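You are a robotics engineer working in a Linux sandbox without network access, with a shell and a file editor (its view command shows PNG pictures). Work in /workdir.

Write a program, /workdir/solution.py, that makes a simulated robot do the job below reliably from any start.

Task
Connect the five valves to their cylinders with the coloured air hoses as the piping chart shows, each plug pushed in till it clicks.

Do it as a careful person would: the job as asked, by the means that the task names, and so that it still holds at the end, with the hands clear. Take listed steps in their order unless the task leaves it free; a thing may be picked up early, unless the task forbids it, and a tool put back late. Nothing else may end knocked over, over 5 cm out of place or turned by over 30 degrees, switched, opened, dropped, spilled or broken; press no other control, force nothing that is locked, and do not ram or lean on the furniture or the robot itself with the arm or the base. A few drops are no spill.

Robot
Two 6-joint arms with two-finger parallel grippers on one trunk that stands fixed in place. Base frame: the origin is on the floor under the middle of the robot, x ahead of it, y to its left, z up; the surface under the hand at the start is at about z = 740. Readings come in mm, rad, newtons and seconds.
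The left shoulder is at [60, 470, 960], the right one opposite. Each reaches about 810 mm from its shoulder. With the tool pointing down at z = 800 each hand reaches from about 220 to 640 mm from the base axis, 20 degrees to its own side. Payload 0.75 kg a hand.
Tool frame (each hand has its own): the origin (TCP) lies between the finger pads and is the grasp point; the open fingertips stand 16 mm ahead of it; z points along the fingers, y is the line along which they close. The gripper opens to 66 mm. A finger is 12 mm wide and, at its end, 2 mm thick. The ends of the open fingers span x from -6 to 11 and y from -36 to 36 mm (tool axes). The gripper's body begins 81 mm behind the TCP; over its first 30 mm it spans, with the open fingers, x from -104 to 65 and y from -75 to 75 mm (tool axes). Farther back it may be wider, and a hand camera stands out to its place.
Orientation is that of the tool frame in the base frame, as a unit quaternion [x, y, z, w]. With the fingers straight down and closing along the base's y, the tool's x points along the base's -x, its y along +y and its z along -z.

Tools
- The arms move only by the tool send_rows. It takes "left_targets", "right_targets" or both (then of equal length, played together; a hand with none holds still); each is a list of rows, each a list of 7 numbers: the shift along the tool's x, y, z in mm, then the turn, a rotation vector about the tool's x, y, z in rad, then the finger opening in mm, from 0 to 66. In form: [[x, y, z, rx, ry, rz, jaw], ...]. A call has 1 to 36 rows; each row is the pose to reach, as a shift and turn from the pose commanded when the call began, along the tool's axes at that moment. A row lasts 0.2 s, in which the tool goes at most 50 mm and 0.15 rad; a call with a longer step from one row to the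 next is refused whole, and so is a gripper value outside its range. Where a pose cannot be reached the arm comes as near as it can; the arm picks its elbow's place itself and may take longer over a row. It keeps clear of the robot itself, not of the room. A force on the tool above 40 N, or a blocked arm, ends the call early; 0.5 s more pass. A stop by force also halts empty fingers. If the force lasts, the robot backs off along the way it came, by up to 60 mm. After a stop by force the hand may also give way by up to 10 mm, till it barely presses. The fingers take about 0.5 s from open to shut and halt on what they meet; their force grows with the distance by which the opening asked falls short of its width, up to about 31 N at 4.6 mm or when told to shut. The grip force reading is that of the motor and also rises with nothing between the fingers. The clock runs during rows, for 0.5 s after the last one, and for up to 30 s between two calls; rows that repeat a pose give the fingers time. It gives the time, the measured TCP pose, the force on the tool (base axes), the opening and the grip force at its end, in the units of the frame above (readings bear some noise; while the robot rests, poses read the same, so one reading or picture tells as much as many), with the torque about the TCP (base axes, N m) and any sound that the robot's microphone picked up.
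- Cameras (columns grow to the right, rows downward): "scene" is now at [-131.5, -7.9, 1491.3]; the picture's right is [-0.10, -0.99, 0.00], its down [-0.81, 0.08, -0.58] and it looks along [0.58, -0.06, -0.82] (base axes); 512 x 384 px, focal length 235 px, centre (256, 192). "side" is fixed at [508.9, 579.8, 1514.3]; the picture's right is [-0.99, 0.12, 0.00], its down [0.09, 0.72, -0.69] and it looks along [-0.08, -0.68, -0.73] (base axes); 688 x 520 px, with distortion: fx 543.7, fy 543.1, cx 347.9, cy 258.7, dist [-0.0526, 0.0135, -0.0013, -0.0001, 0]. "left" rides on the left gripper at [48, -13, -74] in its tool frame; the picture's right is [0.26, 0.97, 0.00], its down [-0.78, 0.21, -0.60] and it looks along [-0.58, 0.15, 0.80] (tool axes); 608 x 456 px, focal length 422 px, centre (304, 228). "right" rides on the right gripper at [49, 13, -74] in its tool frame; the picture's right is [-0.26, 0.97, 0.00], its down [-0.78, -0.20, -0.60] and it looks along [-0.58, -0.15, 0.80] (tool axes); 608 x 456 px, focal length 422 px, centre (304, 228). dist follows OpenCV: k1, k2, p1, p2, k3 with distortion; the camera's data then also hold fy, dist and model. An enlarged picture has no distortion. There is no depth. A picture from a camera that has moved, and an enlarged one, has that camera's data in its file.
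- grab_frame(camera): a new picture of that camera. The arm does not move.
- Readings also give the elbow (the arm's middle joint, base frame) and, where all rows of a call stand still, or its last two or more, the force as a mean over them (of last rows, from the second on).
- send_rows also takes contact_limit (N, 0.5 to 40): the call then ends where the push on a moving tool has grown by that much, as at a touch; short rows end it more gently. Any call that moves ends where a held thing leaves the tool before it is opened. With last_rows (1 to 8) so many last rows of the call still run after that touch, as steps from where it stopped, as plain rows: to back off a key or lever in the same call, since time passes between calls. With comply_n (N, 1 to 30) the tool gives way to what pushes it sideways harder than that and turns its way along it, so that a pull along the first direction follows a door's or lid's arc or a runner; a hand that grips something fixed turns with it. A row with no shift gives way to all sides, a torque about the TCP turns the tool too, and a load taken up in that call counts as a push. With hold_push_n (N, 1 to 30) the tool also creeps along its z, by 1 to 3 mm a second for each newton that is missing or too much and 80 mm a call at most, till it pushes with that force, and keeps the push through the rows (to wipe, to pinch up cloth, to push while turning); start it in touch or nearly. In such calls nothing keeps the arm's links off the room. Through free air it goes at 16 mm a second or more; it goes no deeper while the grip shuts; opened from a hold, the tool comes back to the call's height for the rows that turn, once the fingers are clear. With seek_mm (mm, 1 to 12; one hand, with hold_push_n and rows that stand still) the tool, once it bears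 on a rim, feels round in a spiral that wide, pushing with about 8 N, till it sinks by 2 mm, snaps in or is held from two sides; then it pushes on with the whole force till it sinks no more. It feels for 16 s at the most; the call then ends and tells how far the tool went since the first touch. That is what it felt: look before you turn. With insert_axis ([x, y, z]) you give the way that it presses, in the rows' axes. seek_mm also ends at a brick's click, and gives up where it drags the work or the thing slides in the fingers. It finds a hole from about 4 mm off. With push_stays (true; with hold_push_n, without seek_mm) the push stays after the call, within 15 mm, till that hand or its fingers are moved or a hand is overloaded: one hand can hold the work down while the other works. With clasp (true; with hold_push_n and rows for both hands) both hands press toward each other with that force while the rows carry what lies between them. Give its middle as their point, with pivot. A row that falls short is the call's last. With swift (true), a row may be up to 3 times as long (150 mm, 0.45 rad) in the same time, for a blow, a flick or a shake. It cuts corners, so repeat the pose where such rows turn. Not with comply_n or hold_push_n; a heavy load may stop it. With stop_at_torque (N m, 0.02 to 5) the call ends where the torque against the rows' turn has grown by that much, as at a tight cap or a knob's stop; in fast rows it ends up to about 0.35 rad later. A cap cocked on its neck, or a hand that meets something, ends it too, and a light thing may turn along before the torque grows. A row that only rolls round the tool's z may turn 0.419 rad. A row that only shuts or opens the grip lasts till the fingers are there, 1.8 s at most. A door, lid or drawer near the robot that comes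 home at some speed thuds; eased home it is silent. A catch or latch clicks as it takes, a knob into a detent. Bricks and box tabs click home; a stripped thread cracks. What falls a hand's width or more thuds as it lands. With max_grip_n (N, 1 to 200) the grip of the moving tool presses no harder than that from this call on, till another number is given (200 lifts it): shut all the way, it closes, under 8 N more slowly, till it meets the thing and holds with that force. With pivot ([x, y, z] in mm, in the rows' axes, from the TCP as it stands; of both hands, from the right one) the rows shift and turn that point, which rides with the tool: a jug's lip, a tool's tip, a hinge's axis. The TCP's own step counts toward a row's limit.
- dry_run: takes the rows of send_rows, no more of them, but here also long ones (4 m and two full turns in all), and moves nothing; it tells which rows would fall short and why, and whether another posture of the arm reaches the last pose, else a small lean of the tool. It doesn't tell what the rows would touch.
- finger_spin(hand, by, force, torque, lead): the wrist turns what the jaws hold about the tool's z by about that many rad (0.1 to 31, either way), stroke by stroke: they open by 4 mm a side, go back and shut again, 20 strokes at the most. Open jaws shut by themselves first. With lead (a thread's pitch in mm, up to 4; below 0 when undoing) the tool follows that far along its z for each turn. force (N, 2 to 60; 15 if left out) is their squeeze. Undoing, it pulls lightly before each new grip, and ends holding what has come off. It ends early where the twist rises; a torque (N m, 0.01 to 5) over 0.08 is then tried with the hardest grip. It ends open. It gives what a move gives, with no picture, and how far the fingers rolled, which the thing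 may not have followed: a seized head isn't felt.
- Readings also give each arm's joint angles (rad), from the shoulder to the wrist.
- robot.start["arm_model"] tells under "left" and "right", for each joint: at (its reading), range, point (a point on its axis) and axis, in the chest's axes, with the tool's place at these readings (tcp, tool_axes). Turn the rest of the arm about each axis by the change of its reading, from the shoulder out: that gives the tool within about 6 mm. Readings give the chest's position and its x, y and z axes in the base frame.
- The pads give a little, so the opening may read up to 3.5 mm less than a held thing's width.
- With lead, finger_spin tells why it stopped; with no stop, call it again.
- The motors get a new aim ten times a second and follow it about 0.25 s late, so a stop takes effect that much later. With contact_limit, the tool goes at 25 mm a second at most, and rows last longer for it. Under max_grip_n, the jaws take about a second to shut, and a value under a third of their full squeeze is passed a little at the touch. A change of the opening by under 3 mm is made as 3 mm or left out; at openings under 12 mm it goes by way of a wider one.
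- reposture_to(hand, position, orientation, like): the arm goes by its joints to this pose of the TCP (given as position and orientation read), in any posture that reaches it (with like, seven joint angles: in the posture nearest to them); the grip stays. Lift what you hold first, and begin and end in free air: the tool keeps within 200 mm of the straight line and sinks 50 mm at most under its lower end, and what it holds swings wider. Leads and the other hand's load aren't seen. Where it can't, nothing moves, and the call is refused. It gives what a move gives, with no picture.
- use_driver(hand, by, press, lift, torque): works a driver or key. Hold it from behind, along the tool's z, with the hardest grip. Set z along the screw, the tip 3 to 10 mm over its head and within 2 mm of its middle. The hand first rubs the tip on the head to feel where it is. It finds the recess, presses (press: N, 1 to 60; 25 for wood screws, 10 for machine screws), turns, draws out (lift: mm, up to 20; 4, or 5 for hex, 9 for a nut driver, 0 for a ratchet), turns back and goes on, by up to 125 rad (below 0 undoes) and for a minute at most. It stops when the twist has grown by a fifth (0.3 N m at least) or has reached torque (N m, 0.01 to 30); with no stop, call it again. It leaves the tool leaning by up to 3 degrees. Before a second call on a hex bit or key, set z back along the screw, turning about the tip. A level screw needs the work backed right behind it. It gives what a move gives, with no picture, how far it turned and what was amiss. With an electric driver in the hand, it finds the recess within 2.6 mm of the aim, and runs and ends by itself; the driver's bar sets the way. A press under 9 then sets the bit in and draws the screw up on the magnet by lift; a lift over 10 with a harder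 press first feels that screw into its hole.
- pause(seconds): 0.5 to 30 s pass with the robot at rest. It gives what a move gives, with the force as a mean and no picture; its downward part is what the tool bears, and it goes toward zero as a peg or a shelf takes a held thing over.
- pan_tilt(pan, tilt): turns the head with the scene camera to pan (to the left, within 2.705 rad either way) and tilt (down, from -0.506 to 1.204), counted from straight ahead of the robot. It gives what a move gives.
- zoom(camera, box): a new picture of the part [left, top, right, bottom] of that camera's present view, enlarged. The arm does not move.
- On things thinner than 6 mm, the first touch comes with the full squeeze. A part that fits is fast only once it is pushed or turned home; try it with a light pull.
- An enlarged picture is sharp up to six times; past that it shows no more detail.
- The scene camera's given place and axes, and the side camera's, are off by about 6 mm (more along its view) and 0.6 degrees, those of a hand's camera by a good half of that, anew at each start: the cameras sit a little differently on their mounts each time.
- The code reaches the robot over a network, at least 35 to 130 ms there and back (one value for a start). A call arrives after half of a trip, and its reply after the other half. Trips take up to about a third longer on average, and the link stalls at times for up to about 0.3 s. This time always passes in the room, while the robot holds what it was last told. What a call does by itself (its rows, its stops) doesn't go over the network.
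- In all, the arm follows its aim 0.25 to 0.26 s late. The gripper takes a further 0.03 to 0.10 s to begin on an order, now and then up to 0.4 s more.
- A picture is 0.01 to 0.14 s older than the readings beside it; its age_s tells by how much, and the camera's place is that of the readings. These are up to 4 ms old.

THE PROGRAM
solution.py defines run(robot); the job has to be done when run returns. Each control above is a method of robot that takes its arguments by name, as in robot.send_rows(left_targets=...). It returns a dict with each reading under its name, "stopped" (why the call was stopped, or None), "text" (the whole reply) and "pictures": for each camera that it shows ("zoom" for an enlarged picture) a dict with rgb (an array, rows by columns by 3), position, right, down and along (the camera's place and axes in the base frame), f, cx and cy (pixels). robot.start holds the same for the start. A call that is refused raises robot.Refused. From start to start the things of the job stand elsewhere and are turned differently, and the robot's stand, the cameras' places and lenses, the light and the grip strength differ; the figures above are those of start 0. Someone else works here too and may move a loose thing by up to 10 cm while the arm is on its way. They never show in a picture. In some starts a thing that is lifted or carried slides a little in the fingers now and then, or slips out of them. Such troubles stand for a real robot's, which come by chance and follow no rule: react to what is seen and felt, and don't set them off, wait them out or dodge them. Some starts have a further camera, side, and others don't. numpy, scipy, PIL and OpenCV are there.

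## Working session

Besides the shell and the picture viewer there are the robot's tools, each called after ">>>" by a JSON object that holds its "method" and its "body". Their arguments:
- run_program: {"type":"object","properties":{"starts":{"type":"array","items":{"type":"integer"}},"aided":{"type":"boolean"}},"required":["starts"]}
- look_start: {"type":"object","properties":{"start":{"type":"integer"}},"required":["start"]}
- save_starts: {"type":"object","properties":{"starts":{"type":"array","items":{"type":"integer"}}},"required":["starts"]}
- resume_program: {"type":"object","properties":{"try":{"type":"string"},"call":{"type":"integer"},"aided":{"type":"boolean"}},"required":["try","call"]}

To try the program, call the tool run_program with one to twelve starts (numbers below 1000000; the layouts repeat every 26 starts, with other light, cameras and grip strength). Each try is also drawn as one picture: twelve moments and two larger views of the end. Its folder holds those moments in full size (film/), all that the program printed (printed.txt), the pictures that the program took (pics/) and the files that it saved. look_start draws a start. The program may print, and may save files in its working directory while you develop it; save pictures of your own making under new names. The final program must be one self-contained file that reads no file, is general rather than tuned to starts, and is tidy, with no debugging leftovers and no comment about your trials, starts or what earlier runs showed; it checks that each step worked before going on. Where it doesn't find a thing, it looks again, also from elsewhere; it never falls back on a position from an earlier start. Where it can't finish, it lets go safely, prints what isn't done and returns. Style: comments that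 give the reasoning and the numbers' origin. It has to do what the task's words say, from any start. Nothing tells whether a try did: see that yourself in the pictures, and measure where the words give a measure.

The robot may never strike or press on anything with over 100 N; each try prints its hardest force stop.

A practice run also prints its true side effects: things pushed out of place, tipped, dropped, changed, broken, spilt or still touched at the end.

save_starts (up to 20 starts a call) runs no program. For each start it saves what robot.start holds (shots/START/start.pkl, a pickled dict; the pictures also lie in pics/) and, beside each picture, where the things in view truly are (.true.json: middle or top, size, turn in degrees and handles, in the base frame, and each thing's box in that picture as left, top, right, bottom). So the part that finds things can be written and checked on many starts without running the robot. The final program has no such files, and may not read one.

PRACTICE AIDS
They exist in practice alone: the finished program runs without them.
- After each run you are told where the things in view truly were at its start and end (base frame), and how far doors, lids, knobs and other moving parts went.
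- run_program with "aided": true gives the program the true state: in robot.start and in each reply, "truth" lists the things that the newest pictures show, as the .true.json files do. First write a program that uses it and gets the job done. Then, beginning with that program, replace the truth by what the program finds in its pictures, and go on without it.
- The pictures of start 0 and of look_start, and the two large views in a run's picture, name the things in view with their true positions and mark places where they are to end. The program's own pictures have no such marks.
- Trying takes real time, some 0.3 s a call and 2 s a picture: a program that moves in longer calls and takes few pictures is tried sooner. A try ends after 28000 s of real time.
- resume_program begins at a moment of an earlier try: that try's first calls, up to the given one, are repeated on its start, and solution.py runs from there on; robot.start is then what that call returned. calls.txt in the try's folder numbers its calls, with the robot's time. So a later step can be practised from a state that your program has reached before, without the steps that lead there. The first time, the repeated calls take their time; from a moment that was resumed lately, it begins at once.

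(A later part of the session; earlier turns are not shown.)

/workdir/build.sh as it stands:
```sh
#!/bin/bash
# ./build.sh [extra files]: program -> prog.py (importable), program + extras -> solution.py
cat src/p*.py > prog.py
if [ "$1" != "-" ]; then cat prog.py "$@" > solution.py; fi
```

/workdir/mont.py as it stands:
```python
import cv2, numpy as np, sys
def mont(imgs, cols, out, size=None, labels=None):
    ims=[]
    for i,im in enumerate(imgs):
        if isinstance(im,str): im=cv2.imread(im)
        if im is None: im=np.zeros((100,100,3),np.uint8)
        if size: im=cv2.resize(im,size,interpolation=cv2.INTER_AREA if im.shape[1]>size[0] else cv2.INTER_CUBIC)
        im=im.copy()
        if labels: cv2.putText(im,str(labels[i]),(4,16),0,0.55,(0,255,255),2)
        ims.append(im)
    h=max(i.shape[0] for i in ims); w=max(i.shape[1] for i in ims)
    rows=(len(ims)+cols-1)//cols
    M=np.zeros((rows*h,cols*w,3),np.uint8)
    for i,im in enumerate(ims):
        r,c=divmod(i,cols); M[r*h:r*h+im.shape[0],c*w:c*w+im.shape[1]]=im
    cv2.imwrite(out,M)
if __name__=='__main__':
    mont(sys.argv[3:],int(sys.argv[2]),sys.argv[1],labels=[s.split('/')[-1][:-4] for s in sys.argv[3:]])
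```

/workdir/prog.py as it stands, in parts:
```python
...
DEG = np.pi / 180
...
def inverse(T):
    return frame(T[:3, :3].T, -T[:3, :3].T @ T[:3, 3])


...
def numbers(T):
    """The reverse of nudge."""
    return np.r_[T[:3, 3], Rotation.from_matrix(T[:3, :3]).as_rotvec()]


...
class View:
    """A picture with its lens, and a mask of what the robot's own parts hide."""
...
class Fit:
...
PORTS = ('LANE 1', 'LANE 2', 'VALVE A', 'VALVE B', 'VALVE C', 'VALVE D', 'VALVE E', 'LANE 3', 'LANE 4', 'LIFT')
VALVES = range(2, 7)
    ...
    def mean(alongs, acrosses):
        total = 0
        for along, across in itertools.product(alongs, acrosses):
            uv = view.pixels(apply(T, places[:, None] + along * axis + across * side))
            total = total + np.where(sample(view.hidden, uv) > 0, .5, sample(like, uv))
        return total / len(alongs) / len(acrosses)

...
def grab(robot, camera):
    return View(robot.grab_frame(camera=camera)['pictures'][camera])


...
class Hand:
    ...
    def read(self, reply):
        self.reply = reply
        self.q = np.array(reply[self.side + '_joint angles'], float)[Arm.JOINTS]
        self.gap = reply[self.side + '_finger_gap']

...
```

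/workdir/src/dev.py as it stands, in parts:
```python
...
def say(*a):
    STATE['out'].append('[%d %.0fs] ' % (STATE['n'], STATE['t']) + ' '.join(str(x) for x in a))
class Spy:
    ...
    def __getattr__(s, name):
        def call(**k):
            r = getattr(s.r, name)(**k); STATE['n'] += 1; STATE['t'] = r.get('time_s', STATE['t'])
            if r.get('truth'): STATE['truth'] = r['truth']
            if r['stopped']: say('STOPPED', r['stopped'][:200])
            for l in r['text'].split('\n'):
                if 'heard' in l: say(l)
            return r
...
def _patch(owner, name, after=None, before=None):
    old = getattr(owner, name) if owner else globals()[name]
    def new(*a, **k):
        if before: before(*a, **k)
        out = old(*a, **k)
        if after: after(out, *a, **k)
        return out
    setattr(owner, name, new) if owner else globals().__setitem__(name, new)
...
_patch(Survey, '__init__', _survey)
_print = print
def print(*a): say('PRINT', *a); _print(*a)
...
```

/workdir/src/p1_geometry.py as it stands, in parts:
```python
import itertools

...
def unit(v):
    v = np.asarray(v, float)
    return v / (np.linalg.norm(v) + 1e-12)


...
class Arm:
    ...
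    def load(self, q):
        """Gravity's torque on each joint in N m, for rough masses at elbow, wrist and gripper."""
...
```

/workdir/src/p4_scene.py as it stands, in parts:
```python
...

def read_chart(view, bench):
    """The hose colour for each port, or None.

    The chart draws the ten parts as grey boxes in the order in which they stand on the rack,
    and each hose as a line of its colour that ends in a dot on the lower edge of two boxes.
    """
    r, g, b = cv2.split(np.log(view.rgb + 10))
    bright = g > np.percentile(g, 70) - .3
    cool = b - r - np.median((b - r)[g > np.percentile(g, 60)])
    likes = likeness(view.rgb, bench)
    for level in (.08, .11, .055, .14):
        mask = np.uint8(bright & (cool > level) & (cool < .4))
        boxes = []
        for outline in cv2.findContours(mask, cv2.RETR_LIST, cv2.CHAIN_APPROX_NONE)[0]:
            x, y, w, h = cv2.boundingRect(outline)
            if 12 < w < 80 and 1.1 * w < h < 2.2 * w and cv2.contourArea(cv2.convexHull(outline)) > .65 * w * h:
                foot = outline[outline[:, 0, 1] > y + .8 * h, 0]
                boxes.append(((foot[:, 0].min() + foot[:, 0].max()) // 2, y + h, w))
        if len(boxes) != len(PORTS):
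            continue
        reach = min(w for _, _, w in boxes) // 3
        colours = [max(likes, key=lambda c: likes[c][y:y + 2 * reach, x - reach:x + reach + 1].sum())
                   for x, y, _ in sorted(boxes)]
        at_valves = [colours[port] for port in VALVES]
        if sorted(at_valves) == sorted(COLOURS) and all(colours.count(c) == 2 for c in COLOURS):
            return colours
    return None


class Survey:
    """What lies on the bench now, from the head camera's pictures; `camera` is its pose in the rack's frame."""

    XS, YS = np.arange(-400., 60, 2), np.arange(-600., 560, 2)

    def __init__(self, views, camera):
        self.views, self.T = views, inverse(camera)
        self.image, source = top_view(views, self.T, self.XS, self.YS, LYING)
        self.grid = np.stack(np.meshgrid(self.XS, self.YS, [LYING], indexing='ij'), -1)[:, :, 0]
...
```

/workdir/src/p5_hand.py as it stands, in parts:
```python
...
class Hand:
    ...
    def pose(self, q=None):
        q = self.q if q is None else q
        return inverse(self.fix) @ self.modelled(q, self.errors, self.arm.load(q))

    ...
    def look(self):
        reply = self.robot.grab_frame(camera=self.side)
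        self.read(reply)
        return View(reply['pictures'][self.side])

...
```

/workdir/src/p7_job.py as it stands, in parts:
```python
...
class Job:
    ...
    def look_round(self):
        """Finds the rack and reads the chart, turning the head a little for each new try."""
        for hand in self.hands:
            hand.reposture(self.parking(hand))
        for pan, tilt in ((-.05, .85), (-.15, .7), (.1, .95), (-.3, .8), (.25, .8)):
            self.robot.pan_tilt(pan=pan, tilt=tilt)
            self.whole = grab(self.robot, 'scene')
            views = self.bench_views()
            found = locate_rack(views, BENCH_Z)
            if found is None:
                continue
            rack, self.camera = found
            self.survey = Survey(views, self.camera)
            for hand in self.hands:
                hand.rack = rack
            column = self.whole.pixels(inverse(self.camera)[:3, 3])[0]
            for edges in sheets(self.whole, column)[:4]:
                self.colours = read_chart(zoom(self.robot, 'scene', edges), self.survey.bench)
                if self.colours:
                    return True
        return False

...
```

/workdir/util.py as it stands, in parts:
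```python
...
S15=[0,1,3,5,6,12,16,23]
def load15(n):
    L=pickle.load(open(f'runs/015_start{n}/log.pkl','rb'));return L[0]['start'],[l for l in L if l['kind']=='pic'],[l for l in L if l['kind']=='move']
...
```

View /workdir/v/a.png

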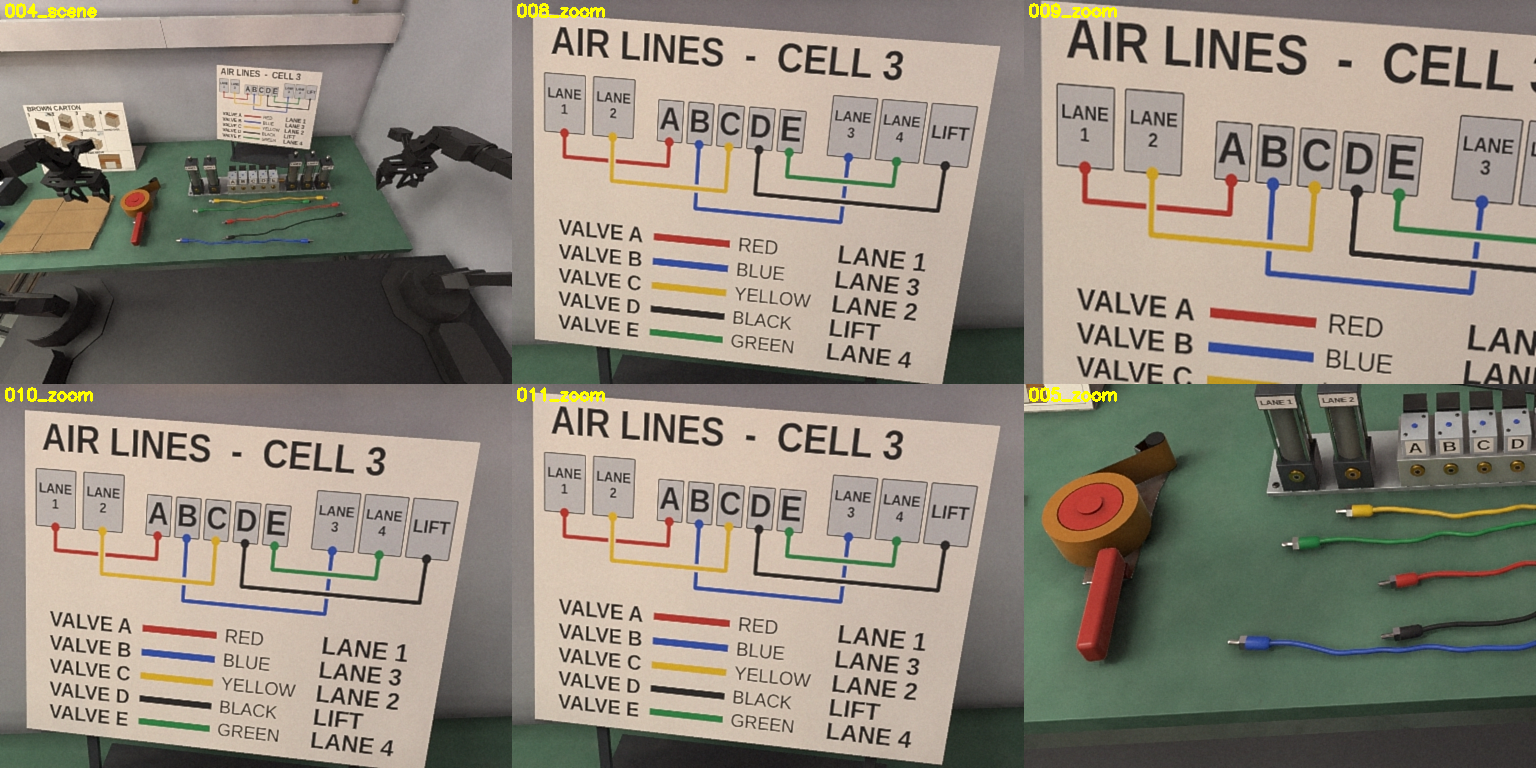

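```bash
cd /workdir && python3 - <<'E'
import re
s=open('src/p4_scene.py').read()
a=s.index('def read_chart'); b=s.index('class Survey')
new='''def read_chart(view):
    """The hose colour for each port, or None.

    The chart draws the ten parts as a row of boxes in the order in which they stand on the rack,
    and each hose as a line of its colour that hangs from two boxes. A cut just under the boxes
    therefore meets ten thin strokes; all cuts that do so vote.
    """
    paper = cv2.blur(cv2.dilate(view.rgb, np.ones((41, 41))), (41, 41))
    ink = 1 - view.rgb / (paper + 1)
    inks = np.array([unit(share) for share in INKS.values()])
    columns, votes = np.arange(view.size[0]), collections.Counter()
    for slope, row in itertools.product(np.arange(-.2, .21, .02), range(0, view.size[1], 3)):
        cut = ink[np.clip(row + slope * (columns - columns.mean()), 0, view.size[1] - 1).astype(int), columns]
        flips = np.flatnonzero(np.diff(np.r_[0, cut.max(1) > .45, 0])).reshape(-1, 2)
        strokes = [cut[a:b].mean(0) for a, b in flips if 1 < b - a < 13 and cut[a:b].max() > .55]
        if len(strokes) == len(PORTS):
            colours = tuple(list(INKS)[(inks @ stroke).argmax()] for stroke in strokes)
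            if len({colours[port] for port in VALVES}) == 5 and all(colours.count(c) == 2 for c in INKS):
                votes[colours] += 1
    colours, count = max(votes.items(), key=lambda vote: vote[1], default=(None, 0))
    return colours if count >= max(3, .7 * votes.total()) else None


'''
s=s[:a]+'''# The shares of red, green and blue that each of the chart's inks takes from the paper.
INKS = {'red': (.2, .75, .72), 'blue': (.77, .6, .15), 'yellow': (.08, .22, .8), 'green': (.8, .4, .62),
        'black': (.82, .8, .78)}


'''+new+s[b:]
open('src/p4_scene.py','w').write(s)
s=open('src/p1_geometry.py').read().replace('import itertools','import collections\nimport itertools');open('src/p1_geometry.py','w').write(s)
s=open('src/p7_job.py').read().replace("edges), self.survey.bench)","edges))");open('src/p7_job.py','w').write(s)
E
./build.sh - && cat > t7.py <<'E'
from util import *
import json
def pic(path):
    j=json.load(open(path+'.json'));j['rgb']=cv2.imread(path+'.png')[...,::-1];return j
print(json.load(open('runs/017_start0/pics/008_zoom.json')))
for n in (8,9,10,11,16,17,18,19,24,25,26,27,32,33,34,35,40,41,42,43):
    p=dict(rgb=cv2.imread(f'runs/017_start0/pics/{n:03d}_zoom.png')[...,::-1],f=1,cx=0,cy=0,right=X,down=Y,along=Z,position=X)
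    t=time.time();print(n,read_chart(View(p)),'%.2f'%(time.time()-t))
for n in S15:
    st,pics,mv=load15(n)
    print(n,[ (p['tag']) for p in pics[:5]] if 'tag' in pics[0] else pics[0].keys())
    break
E
python3 t7.py
```

```text
{'position': [-125.2, -4.2, 1499.3], 'right': [-0.0517, -0.9987, 0.0], 'down': [-0.7519, 0.0389, -0.6581], 'along': [0.6573, -0.034, -0.7529], 'f': 1035.4, 'cx': 194.2, 'cy': 573.8, 'age_s': 0.098}
8 ('red', 'yellow', 'red', 'blue', 'yellow', 'black', 'green', 'blue', 'green', 'black') 0.42
9 None 0.44
10 ('red', 'yellow', 'red', 'blue', 'yellow', 'black', 'green', 'blue', 'green', 'black') 0.42
11 ('red', 'yellow', 'red', 'blue', 'yellow', 'black', 'green', 'blue', 'green', 'black') 0.47
16 ('red', 'yellow', 'red', 'blue', 'yellow', 'black', 'green', 'blue', 'green', 'black') 0.44
17 ('red', 'yellow', 'red', 'blue', 'yellow', 'black', 'green', 'blue', 'green', 'black') 0.44
18 ('red', 'yellow', 'red', 'blue', 'yellow', 'black', 'green', 'blue', 'green', 'black') 0.43
19 ('red', 'yellow', 'red', 'blue', 'yellow', 'black', 'green', 'blue', 'green', 'black') 0.38
24 ('red', 'yellow', 'red', 'blue', 'yellow', 'black', 'green', 'blue', 'green', 'black') 0.30
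25 None 0.36
26 ('red', 'yellow', 'red', 'blue', 'yellow', 'black', 'green', 'blue', 'green', 'black') 0.31
27 ('red', 'yellow', 'red', 'blue', 'yellow', 'black', 'green', 'blue', 'green', 'black') 0.31
32 ('red', 'yellow', 'red', 'blue', 'yellow', 'black', 'green', 'blue', 'green', 'black') 0.30
33 ('red', 'yellow', 'red', 'blue', 'yellow', 'black', 'green', 'blue', 'green', 'black') 0.39
34 ('red', 'yellow', 'red', 'blue', 'yellow', 'black', 'green', 'blue', 'green', 'black') 0.37
35 ('red', 'yellow', 'red', 'blue', 'yellow', 'black', 'green', 'blue', 'green', 'black') 0.40
40 ('red', 'yellow', 'red', 'blue', 'yellow', 'black', 'green', 'blue', 'green', 'black') 0.36
41 ('red', 'yellow', 'red', 'blue', 'yellow', 'black', 'green', 'blue', 'green', 'black') 0.31
42 None 0.23
43 ('red', 'yellow', 'red', 'blue', 'yellow', 'black', 'green', 'blue', 'green', 'black') 0.40
0 ['scene', 'scene', 'scene', 'scene', 'cal']
```

```bash
cd /workdir && cat > t7.py <<'E'
from util import *
for n in S15:
    st,pics,mv=load15(n)
    print(n,[ ''.join(c[0] if c!='black' else 'k' for c in read_chart(View(p['pic'] if 'pic' in p else p)) or []) for p in pics[:4]])
E
python3 t7.py; ./build.sh src/dev.py
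```

```text
0 ['', '', '', 'ryrbykgbgk']
1 ['', '', '', 'ryrbykgbgk']
3 ['', '', '', '']
5 ['', '', '', 'ryrbykgbgk']
6 ['', '', '', '']
12 ['', '', '', '']
16 ['', '', '', 'ryrbykgbgk']
23 ['', '', '', 'ryrbykgbgk']
```

>>> {"method": "run_program", "body": {"starts": [0], "aided": true}}

```text
start 0: the program ran to its end; ended at 8 s after 9 calls; force stops 0; side effects: none; picture: runs/018_start0/film.png
truly, at the start (base frame, mm): red air hose middle [429.0, -146.0, 745.0]; red hose plug middle [398.0, 78.0, 748.0], turned -173.0 degrees; red hose plug middle [460.0, -370.0, 748.0], turned -173.0 degrees; blue air hose middle [310.0, 13.0, 745.0]; blue hose plug middle [325.0, 239.0, 748.0], turned -5.0 degrees; blue hose plug middle [298.0, -213.0, 748.0], turned 176.0 degrees; yellow air hose middle [503.0, -91.0, 745.0]; yellow hose plug middle [508.0, 136.0, 748.0], turned 179.0 degrees; yellow hose plug middle [498.0, -317.0, 748.0], turned 178.0 degrees; black air hose middle [366.0, -151.0, 745.0]; black hose plug middle [327.0, 72.0, 748.0], turned -173.0 degrees; black hose plug middle [408.0, -373.0, 748.0], turned -171.0 degrees; green air hose middle [472.0, -29.0, 745.0]; green hose plug middle [460.0, 197.0, 748.0], turned -178.0 degrees; green hose plug middle [482.0, -255.0, 748.0], turned -178.0 degrees
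truly, at the end (base frame, mm): red air hose middle [429.0, -146.0, 745.0]; red hose plug middle [398.0, 78.0, 748.0], turned -173.0 degrees; red hose plug middle [460.0, -370.0, 748.0], turned -173.0 degrees; blue air hose middle [310.0, 13.0, 745.0]; blue hose plug middle [325.0, 239.0, 748.0], turned -5.0 degrees; blue hose plug middle [298.0, -213.0, 748.0], turned 176.0 degrees; yellow air hose middle [503.0, -91.0, 745.0]; yellow hose plug middle [508.0, 136.0, 748.0], turned 179.0 degrees; yellow hose plug middle [498.0, -317.0, 748.0], turned 178.0 degrees; black air hose middle [366.0, -151.0, 745.0]; black hose plug middle [327.0, 72.0, 748.0], turned -173.0 degrees; black hose plug middle [408.0, -373.0, 748.0], turned -171.0 degrees; green air hose middle [472.0, -29.0, 745.0]; green hose plug middle [460.0, 197.0, 748.0], turned -178.0 degrees; green hose plug middle [482.0, -255.0, 748.0], turned -178.0 degrees; red tape gun middle [459.0, 427.0, 769.0], turned 5.0 degrees
ot all([self.calibrate(hand) for hand in self.hands]):
                                         ~~~~~~~~~~~~~~^^^^^^
  File "solution.py", line 1128, in calibrate
    views = [hand.look()]
             ~~~~~~~~~^^
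  File "solution.py", line 778, in look
    self.read(reply)
    ~~~~~~~~~^^^^^^^
  File "solution.py", line 748, in read
    self.q = np.array(reply[self.side + '_joint angles'], float)[Arm.JOINTS]
                      ~~~~~^^^^^^^^^^^^^^^^^^^^^^^^^^^^^
KeyError: 'left_joint angles'

seated 0 failures 0 cpu 3 real 9
```

```bash
cd /workdir && cat > t7.py <<'E'
from util import *
ims=[]
for n in S15:
    st,pics,mv=load15(n)
    ims.append(np.ascontiguousarray(np.asarray(pics[3]['rgb'])[...,::-1]))
print(pics[5].keys(), mv[3].keys())
mont(ims,4,'v/a.png')
E
python3 t7.py; cat lib1.py | head -70
```

```text
import numpy as np, cv2, pickle, time
from scipy.spatial.transform import Rotation as Ro
np.set_printoptions(precision=1,suppress=True,linewidth=200)
def rot(ax,deg): return Ro.from_euler(ax,deg,degrees=True).as_matrix()
DOWN=np.diag([-1.,1,-1])
def ori(yaw,tilt,roll=0): return rot('z',yaw)@rot('y',-tilt)@DOWN@rot('z',roll)
LOG=[]
def save(): pickle.dump(LOG,open('log.pkl','wb'))
class H:
    def __init__(s,robot,h):
        s.r=robot;s.h=h;s.A=Arm(robot.start if 'arm_model' in robot.start else START0,h);s.last=robot.start;s.jaw=66;s.cmd=None;s.tag=''
    def note(s,r):
        s.last=r;h=s.h
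        s.q=np.array(r[h+'_joint angles'])[Arm.J];s.p=np.array(r[h+'_position']);s.R=Ro.from_quat(r[h+'_orientation']).as_matrix()
        s.qc=s.A.ik(*s.cmd);s.F=np.array(r.get(h+'_mean force',r[h+'_wrist_force']))
        LOG.append(dict(kind='move',h=h,tag=s.tag,cmd=s.cmd,qc=s.qc,q=s.q,p=s.p,R=s.R,F=s.F,M=r[h+'_ft_torque'],gap=r[h+'_finger_gap'],stop=r['stopped'],text=r['text'],truth=r.get('truth')))
        if r['stopped']: print('STOP',r['stopped'][:150])
        for l in r['text'].split('\n'):
            if 'sound' in l or 'click' in l: print('SOUND',l,{k:v for k,v in r.items() if 'sound' in k})
        return r
    def repost(s,p,R):
        s.cmd=(np.array(p,float),R)
        return s.note(s.r.reposture_to(hand=s.h,position=list(map(float,p)),orientation=Ro.from_matrix(R).as_quat().tolist()))
    def send(s,poses,jaw=None,hold=2,**k):
        if jaw is not None: s.jaw=jaw
        p0,R0=s.cmd
        rows=[[*map(float,R0.T@(p-p0)),*map(float,Ro.from_matrix(R0.T@R).as_rotvec()),float(s.jaw)] for p,R in poses]
        r=s.r.send_rows(**{s.h+'_targets':rows+rows[-1:]*hold},**k);s.cmd=poses[-1]
        if r['stopped'] and 'measured one' in r['stopped']: s.cmd=(np.array(r[s.h+'_position']),Ro.from_quat(r[s.h+'_orientation']).as_matrix())
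        return s.note(r)
    def line(s,p,R=None,step=30,turn=.12,**k):
        p0,R0=s.cmd;R=R0 if R is None else R;p=np.array(p,float);w=Ro.from_matrix(R@R0.T).as_rotvec()
        n=int(max(1,np.ceil(np.linalg.norm(p-p0)/step),np.ceil(np.linalg.norm(w)/turn)))
        return s.send([(p0+(p-p0)*i/n,Ro.from_rotvec(w*i/n).as_matrix()@R0) for i in range(1,n+1)],**k)
    def joints(s,q,n=1,**k):
        return s.send([s.A.fk(s.qc+(q-s.qc)*i/n) for i in range(1,n+1)],**k)
    def jac(s,pt=None,q=None):
        p,R,ch=s.A.chain(s.q if q is None else q);pt=p if pt is None else pt
        return np.array([np.r_[np.cross(a,pt-c),a] for c,a in ch]).T
    def look(s,cam=None,box=None):
        r=s.r.zoom(camera=cam or s.h,box=box) if box else s.r.grab_frame(camera=cam or s.h)
        LOG.append(dict(kind='pic',h=s.h,cam=cam or s.h,tag=s.tag,pic=list(r['pictures'].values())[0],q=s.q,p=s.p,R=s.R,truth=r.get('truth'),gap=s.last[s.h+'_finger_gap']));s.truth=r.get('truth');return r
    def show(s): print(s.tag,'p',s.p,'lag',(s.qc-s.q)*1e3,'F',s.F,'M',s.last[s.h+'_ft_torque'],'gap',s.last[s.h+'_finger_gap'])Traceback (most recent call last):
  File "/workdir/t7.py", line 5, in <module>
    ims.append(np.ascontiguousarray(np.asarray(pics[3]['rgb'])[...,::-1]))
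                                               ~~~~~~~^^^^^^^
KeyError: 'rgb'
```

View /workdir/v/a.png

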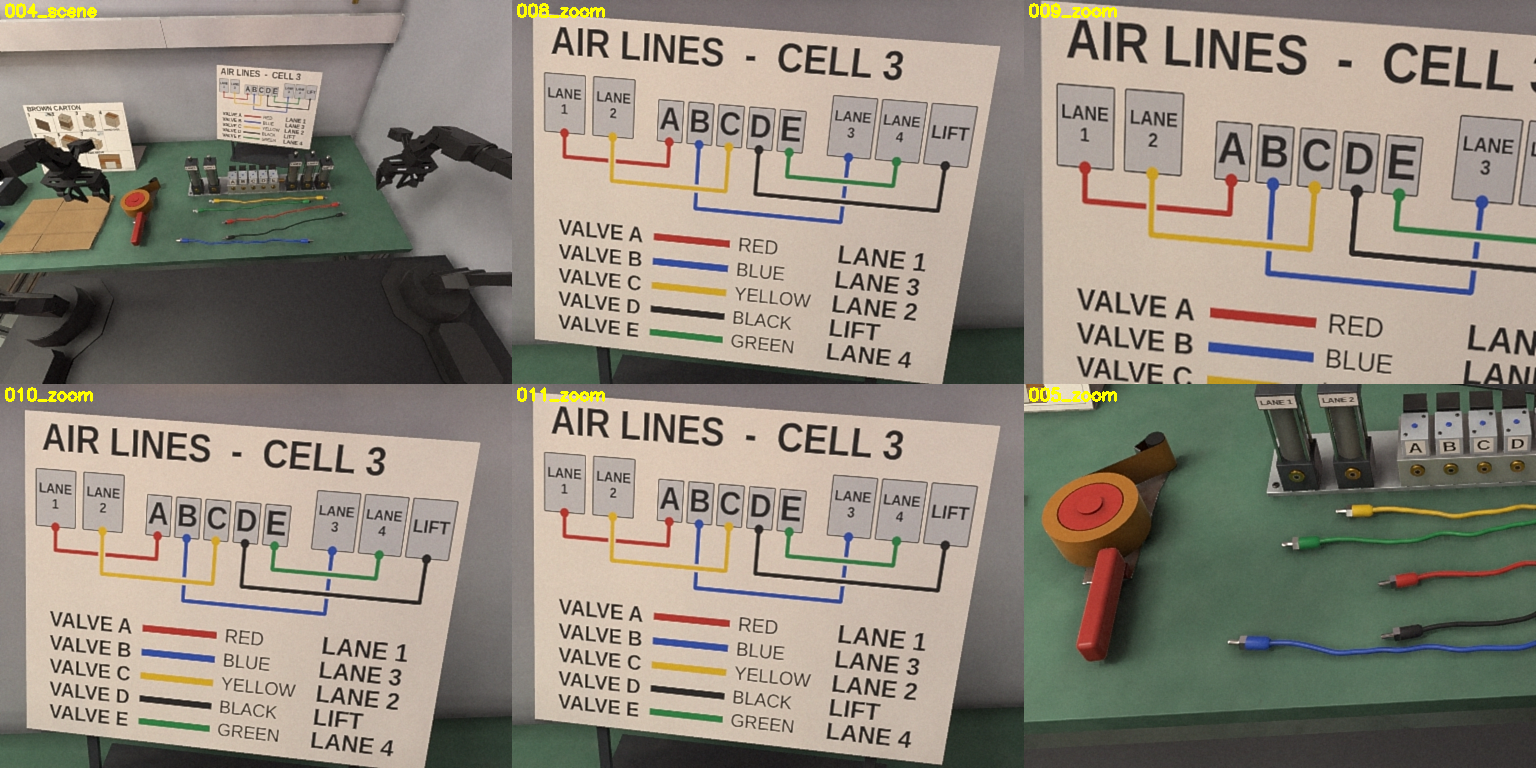

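```bash
cd /workdir && sed -i "s/pics\[3\]\['rgb'\]/pics[3]['pic']['rgb']/" t7.py && python3 t7.py
```

```text
dict_keys(['kind', 'h', 'cam', 'tag', 'pic', 'q', 'p', 'R', 'truth', 'gap']) dict_keys(['kind', 'h', 'tag', 'cmd', 'qc', 'q', 'p', 'R', 'F', 'M', 'gap', 'stop', 'text', 'truth'])
```

View /workdir/v/a.png

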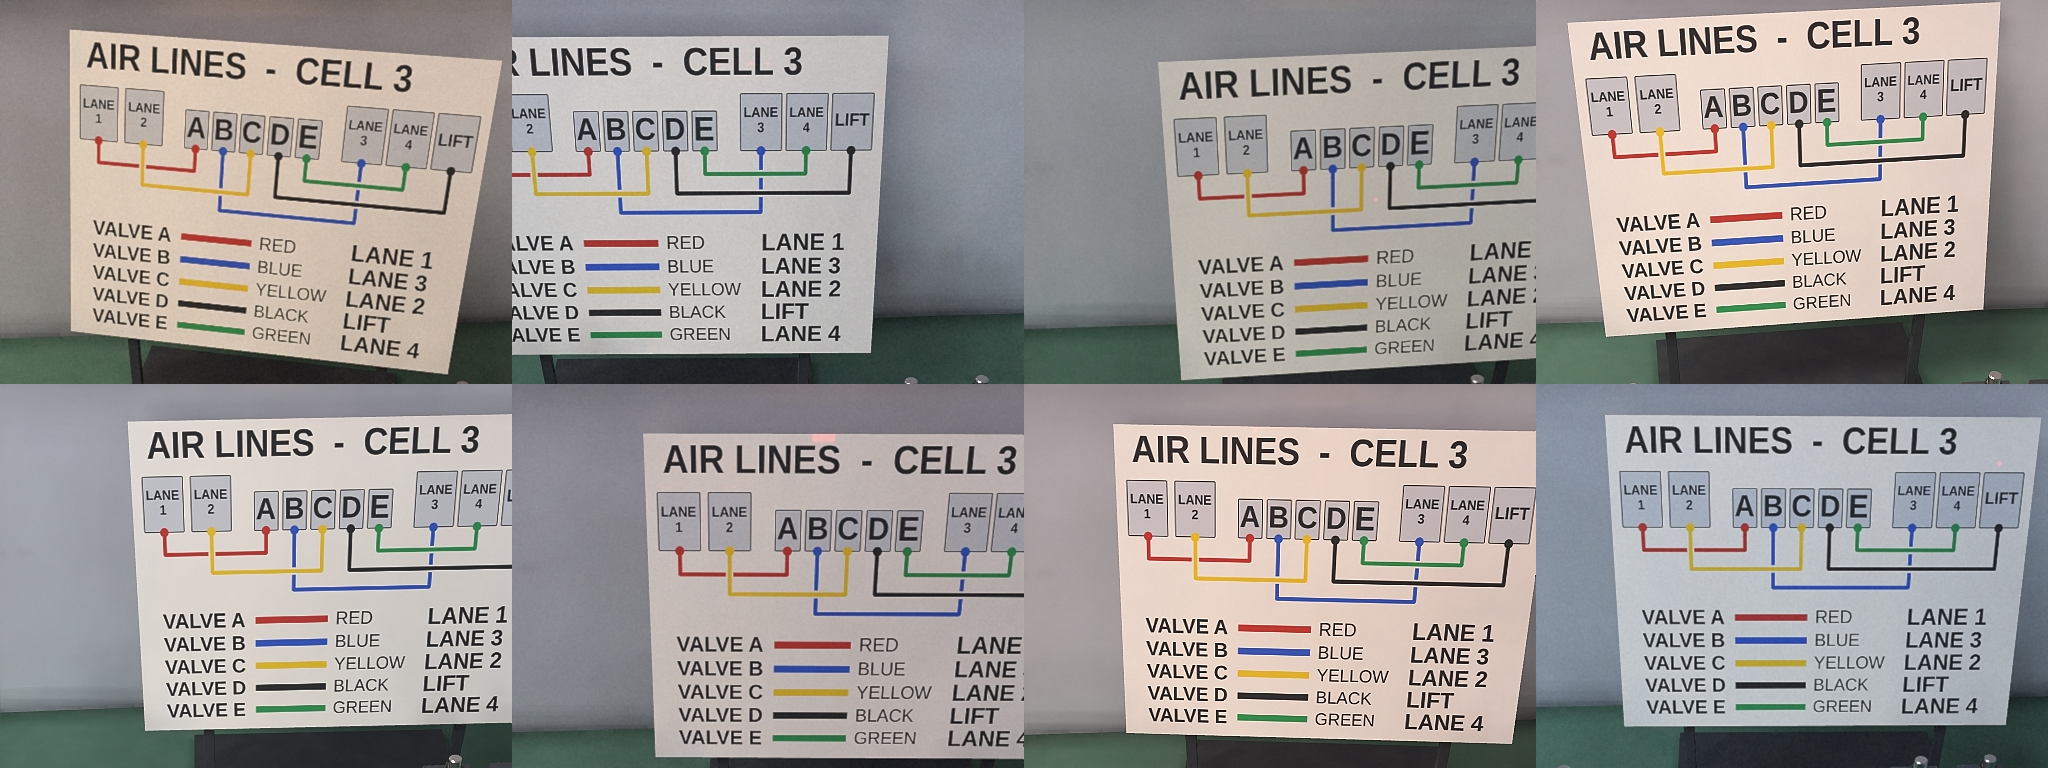

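```bash
cd /workdir && python3 - <<'E'
s=open('src/p5_hand.py').read()
s=s.replace("""        reply = self.robot.grab_frame(camera=self.side)
        self.read(reply)
        return View(reply['pictures'][self.side])""","""        return grab(self.robot, self.side)""")
open('src/p5_hand.py','w').write(s)
s=open('src/dev.py').read()
s=s.replace("_print = print","""def _look(view, hand):
    m = inverse(hand.arm.pose(hand.q)) @ view.pose
    m0 = STATE.setdefault('m0' + hand.side, m); d = numbers(inverse(m0) @ m)
    if np.linalg.norm(d[:3]) > .4: say('  CREEP', d[:3], d[3:] / DEG)
_patch(Hand, 'look', _look)
_print = print""")
s=s.replace("                if 'heard' in l: say(l)","                if 'heard' in l: say(l, {k: v for k, v in r.items() if 'heard' in k or 'sound' in k})")
open('src/dev.py','w').write(s)
E
./build.sh src/dev.py
```

```text
(no output)
```

>>> {"method": "run_program", "body": {"starts": [0], "aided": true}}

```text
start 0: the program ran to its end; ended at 320 s after 260 calls; force stops 2, the hardest at 40 N; side effects: none; picture: runs/019_start0/film.png
truly, at the start (base frame, mm): red air hose middle [429.0, -146.0, 745.0]; red hose plug middle [398.0, 78.0, 748.0], turned -173.0 degrees; red hose plug middle [460.0, -370.0, 748.0], turned -173.0 degrees; blue air hose middle [310.0, 13.0, 745.0]; blue hose plug middle [325.0, 239.0, 748.0], turned -5.0 degrees; blue hose plug middle [298.0, -213.0, 748.0], turned 176.0 degrees; yellow air hose middle [503.0, -91.0, 745.0]; yellow hose plug middle [508.0, 136.0, 748.0], turned 179.0 degrees; yellow hose plug middle [498.0, -317.0, 748.0], turned 178.0 degrees; black air hose middle [366.0, -151.0, 745.0]; black hose plug middle [327.0, 72.0, 748.0], turned -173.0 degrees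; black hose plug middle [408.0, -373.0, 748.0], turned -171.0 degrees; green air hose middle [472.0, -29.0, 745.0]; green hose plug middle [460.0, 197.0, 748.0], turned -178.0 degrees; green hose plug middle [482.0, -255.0, 748.0], turned -178.0 degrees
truly, at the end (base frame, mm): red air hose middle [423.0, -147.0, 745.0]; red hose plug middle [394.0, 77.0, 747.0], turned 3.0 degrees; red hose plug middle [457.0, -371.0, 748.0], turned -179.0 degrees; blue air hose middle [422.0, -89.0, 761.0]; blue hose plug middle [531.0, 12.0, 780.0], turned -82.0 degrees; blue hose plug middle [531.0, -195.0, 780.0], turned -84.0 degrees; yellow air hose middle [503.0, -91.0, 745.0]; yellow hose plug middle [508.0, 136.0, 748.0], turned 178.0 degrees; yellow hose plug middle [499.0, -317.0, 748.0], turned 178.0 degrees; black air hose middle [380.0, -178.0, 746.0]; black hose plug middle [296.0, 32.0, 747.0], turned -162.0 degrees; black hose plug middle [490.0, -375.0, 748.0], turned 23.0 degrees; green air hose middle [418.0, -114.0, 754.0]; green hose plug middle [452.0, 95.0, 747.0], turned 157.0 degrees; green hose plug middle [525.0, -260.0, 779.0], turned 96.0 degrees; red tape gun middle [459.0, 427.0, 769.0], turned 5.0 degrees
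black hose to LIFT: stopped in row 3 (right hand): the force on the tool passed its limit at 40 N (the readings are from after the stop); the commanded pose is now the measured one
black hose to VALVE D: the plug does not show in the fingers
green hose to LANE 4: stopped in row 3 (right hand): the force on the tool passed its limit at 40 N (the readings are from after the stop); the commanded pose is now the measured one
seated 2 failures 3 cpu 24 real 365
```

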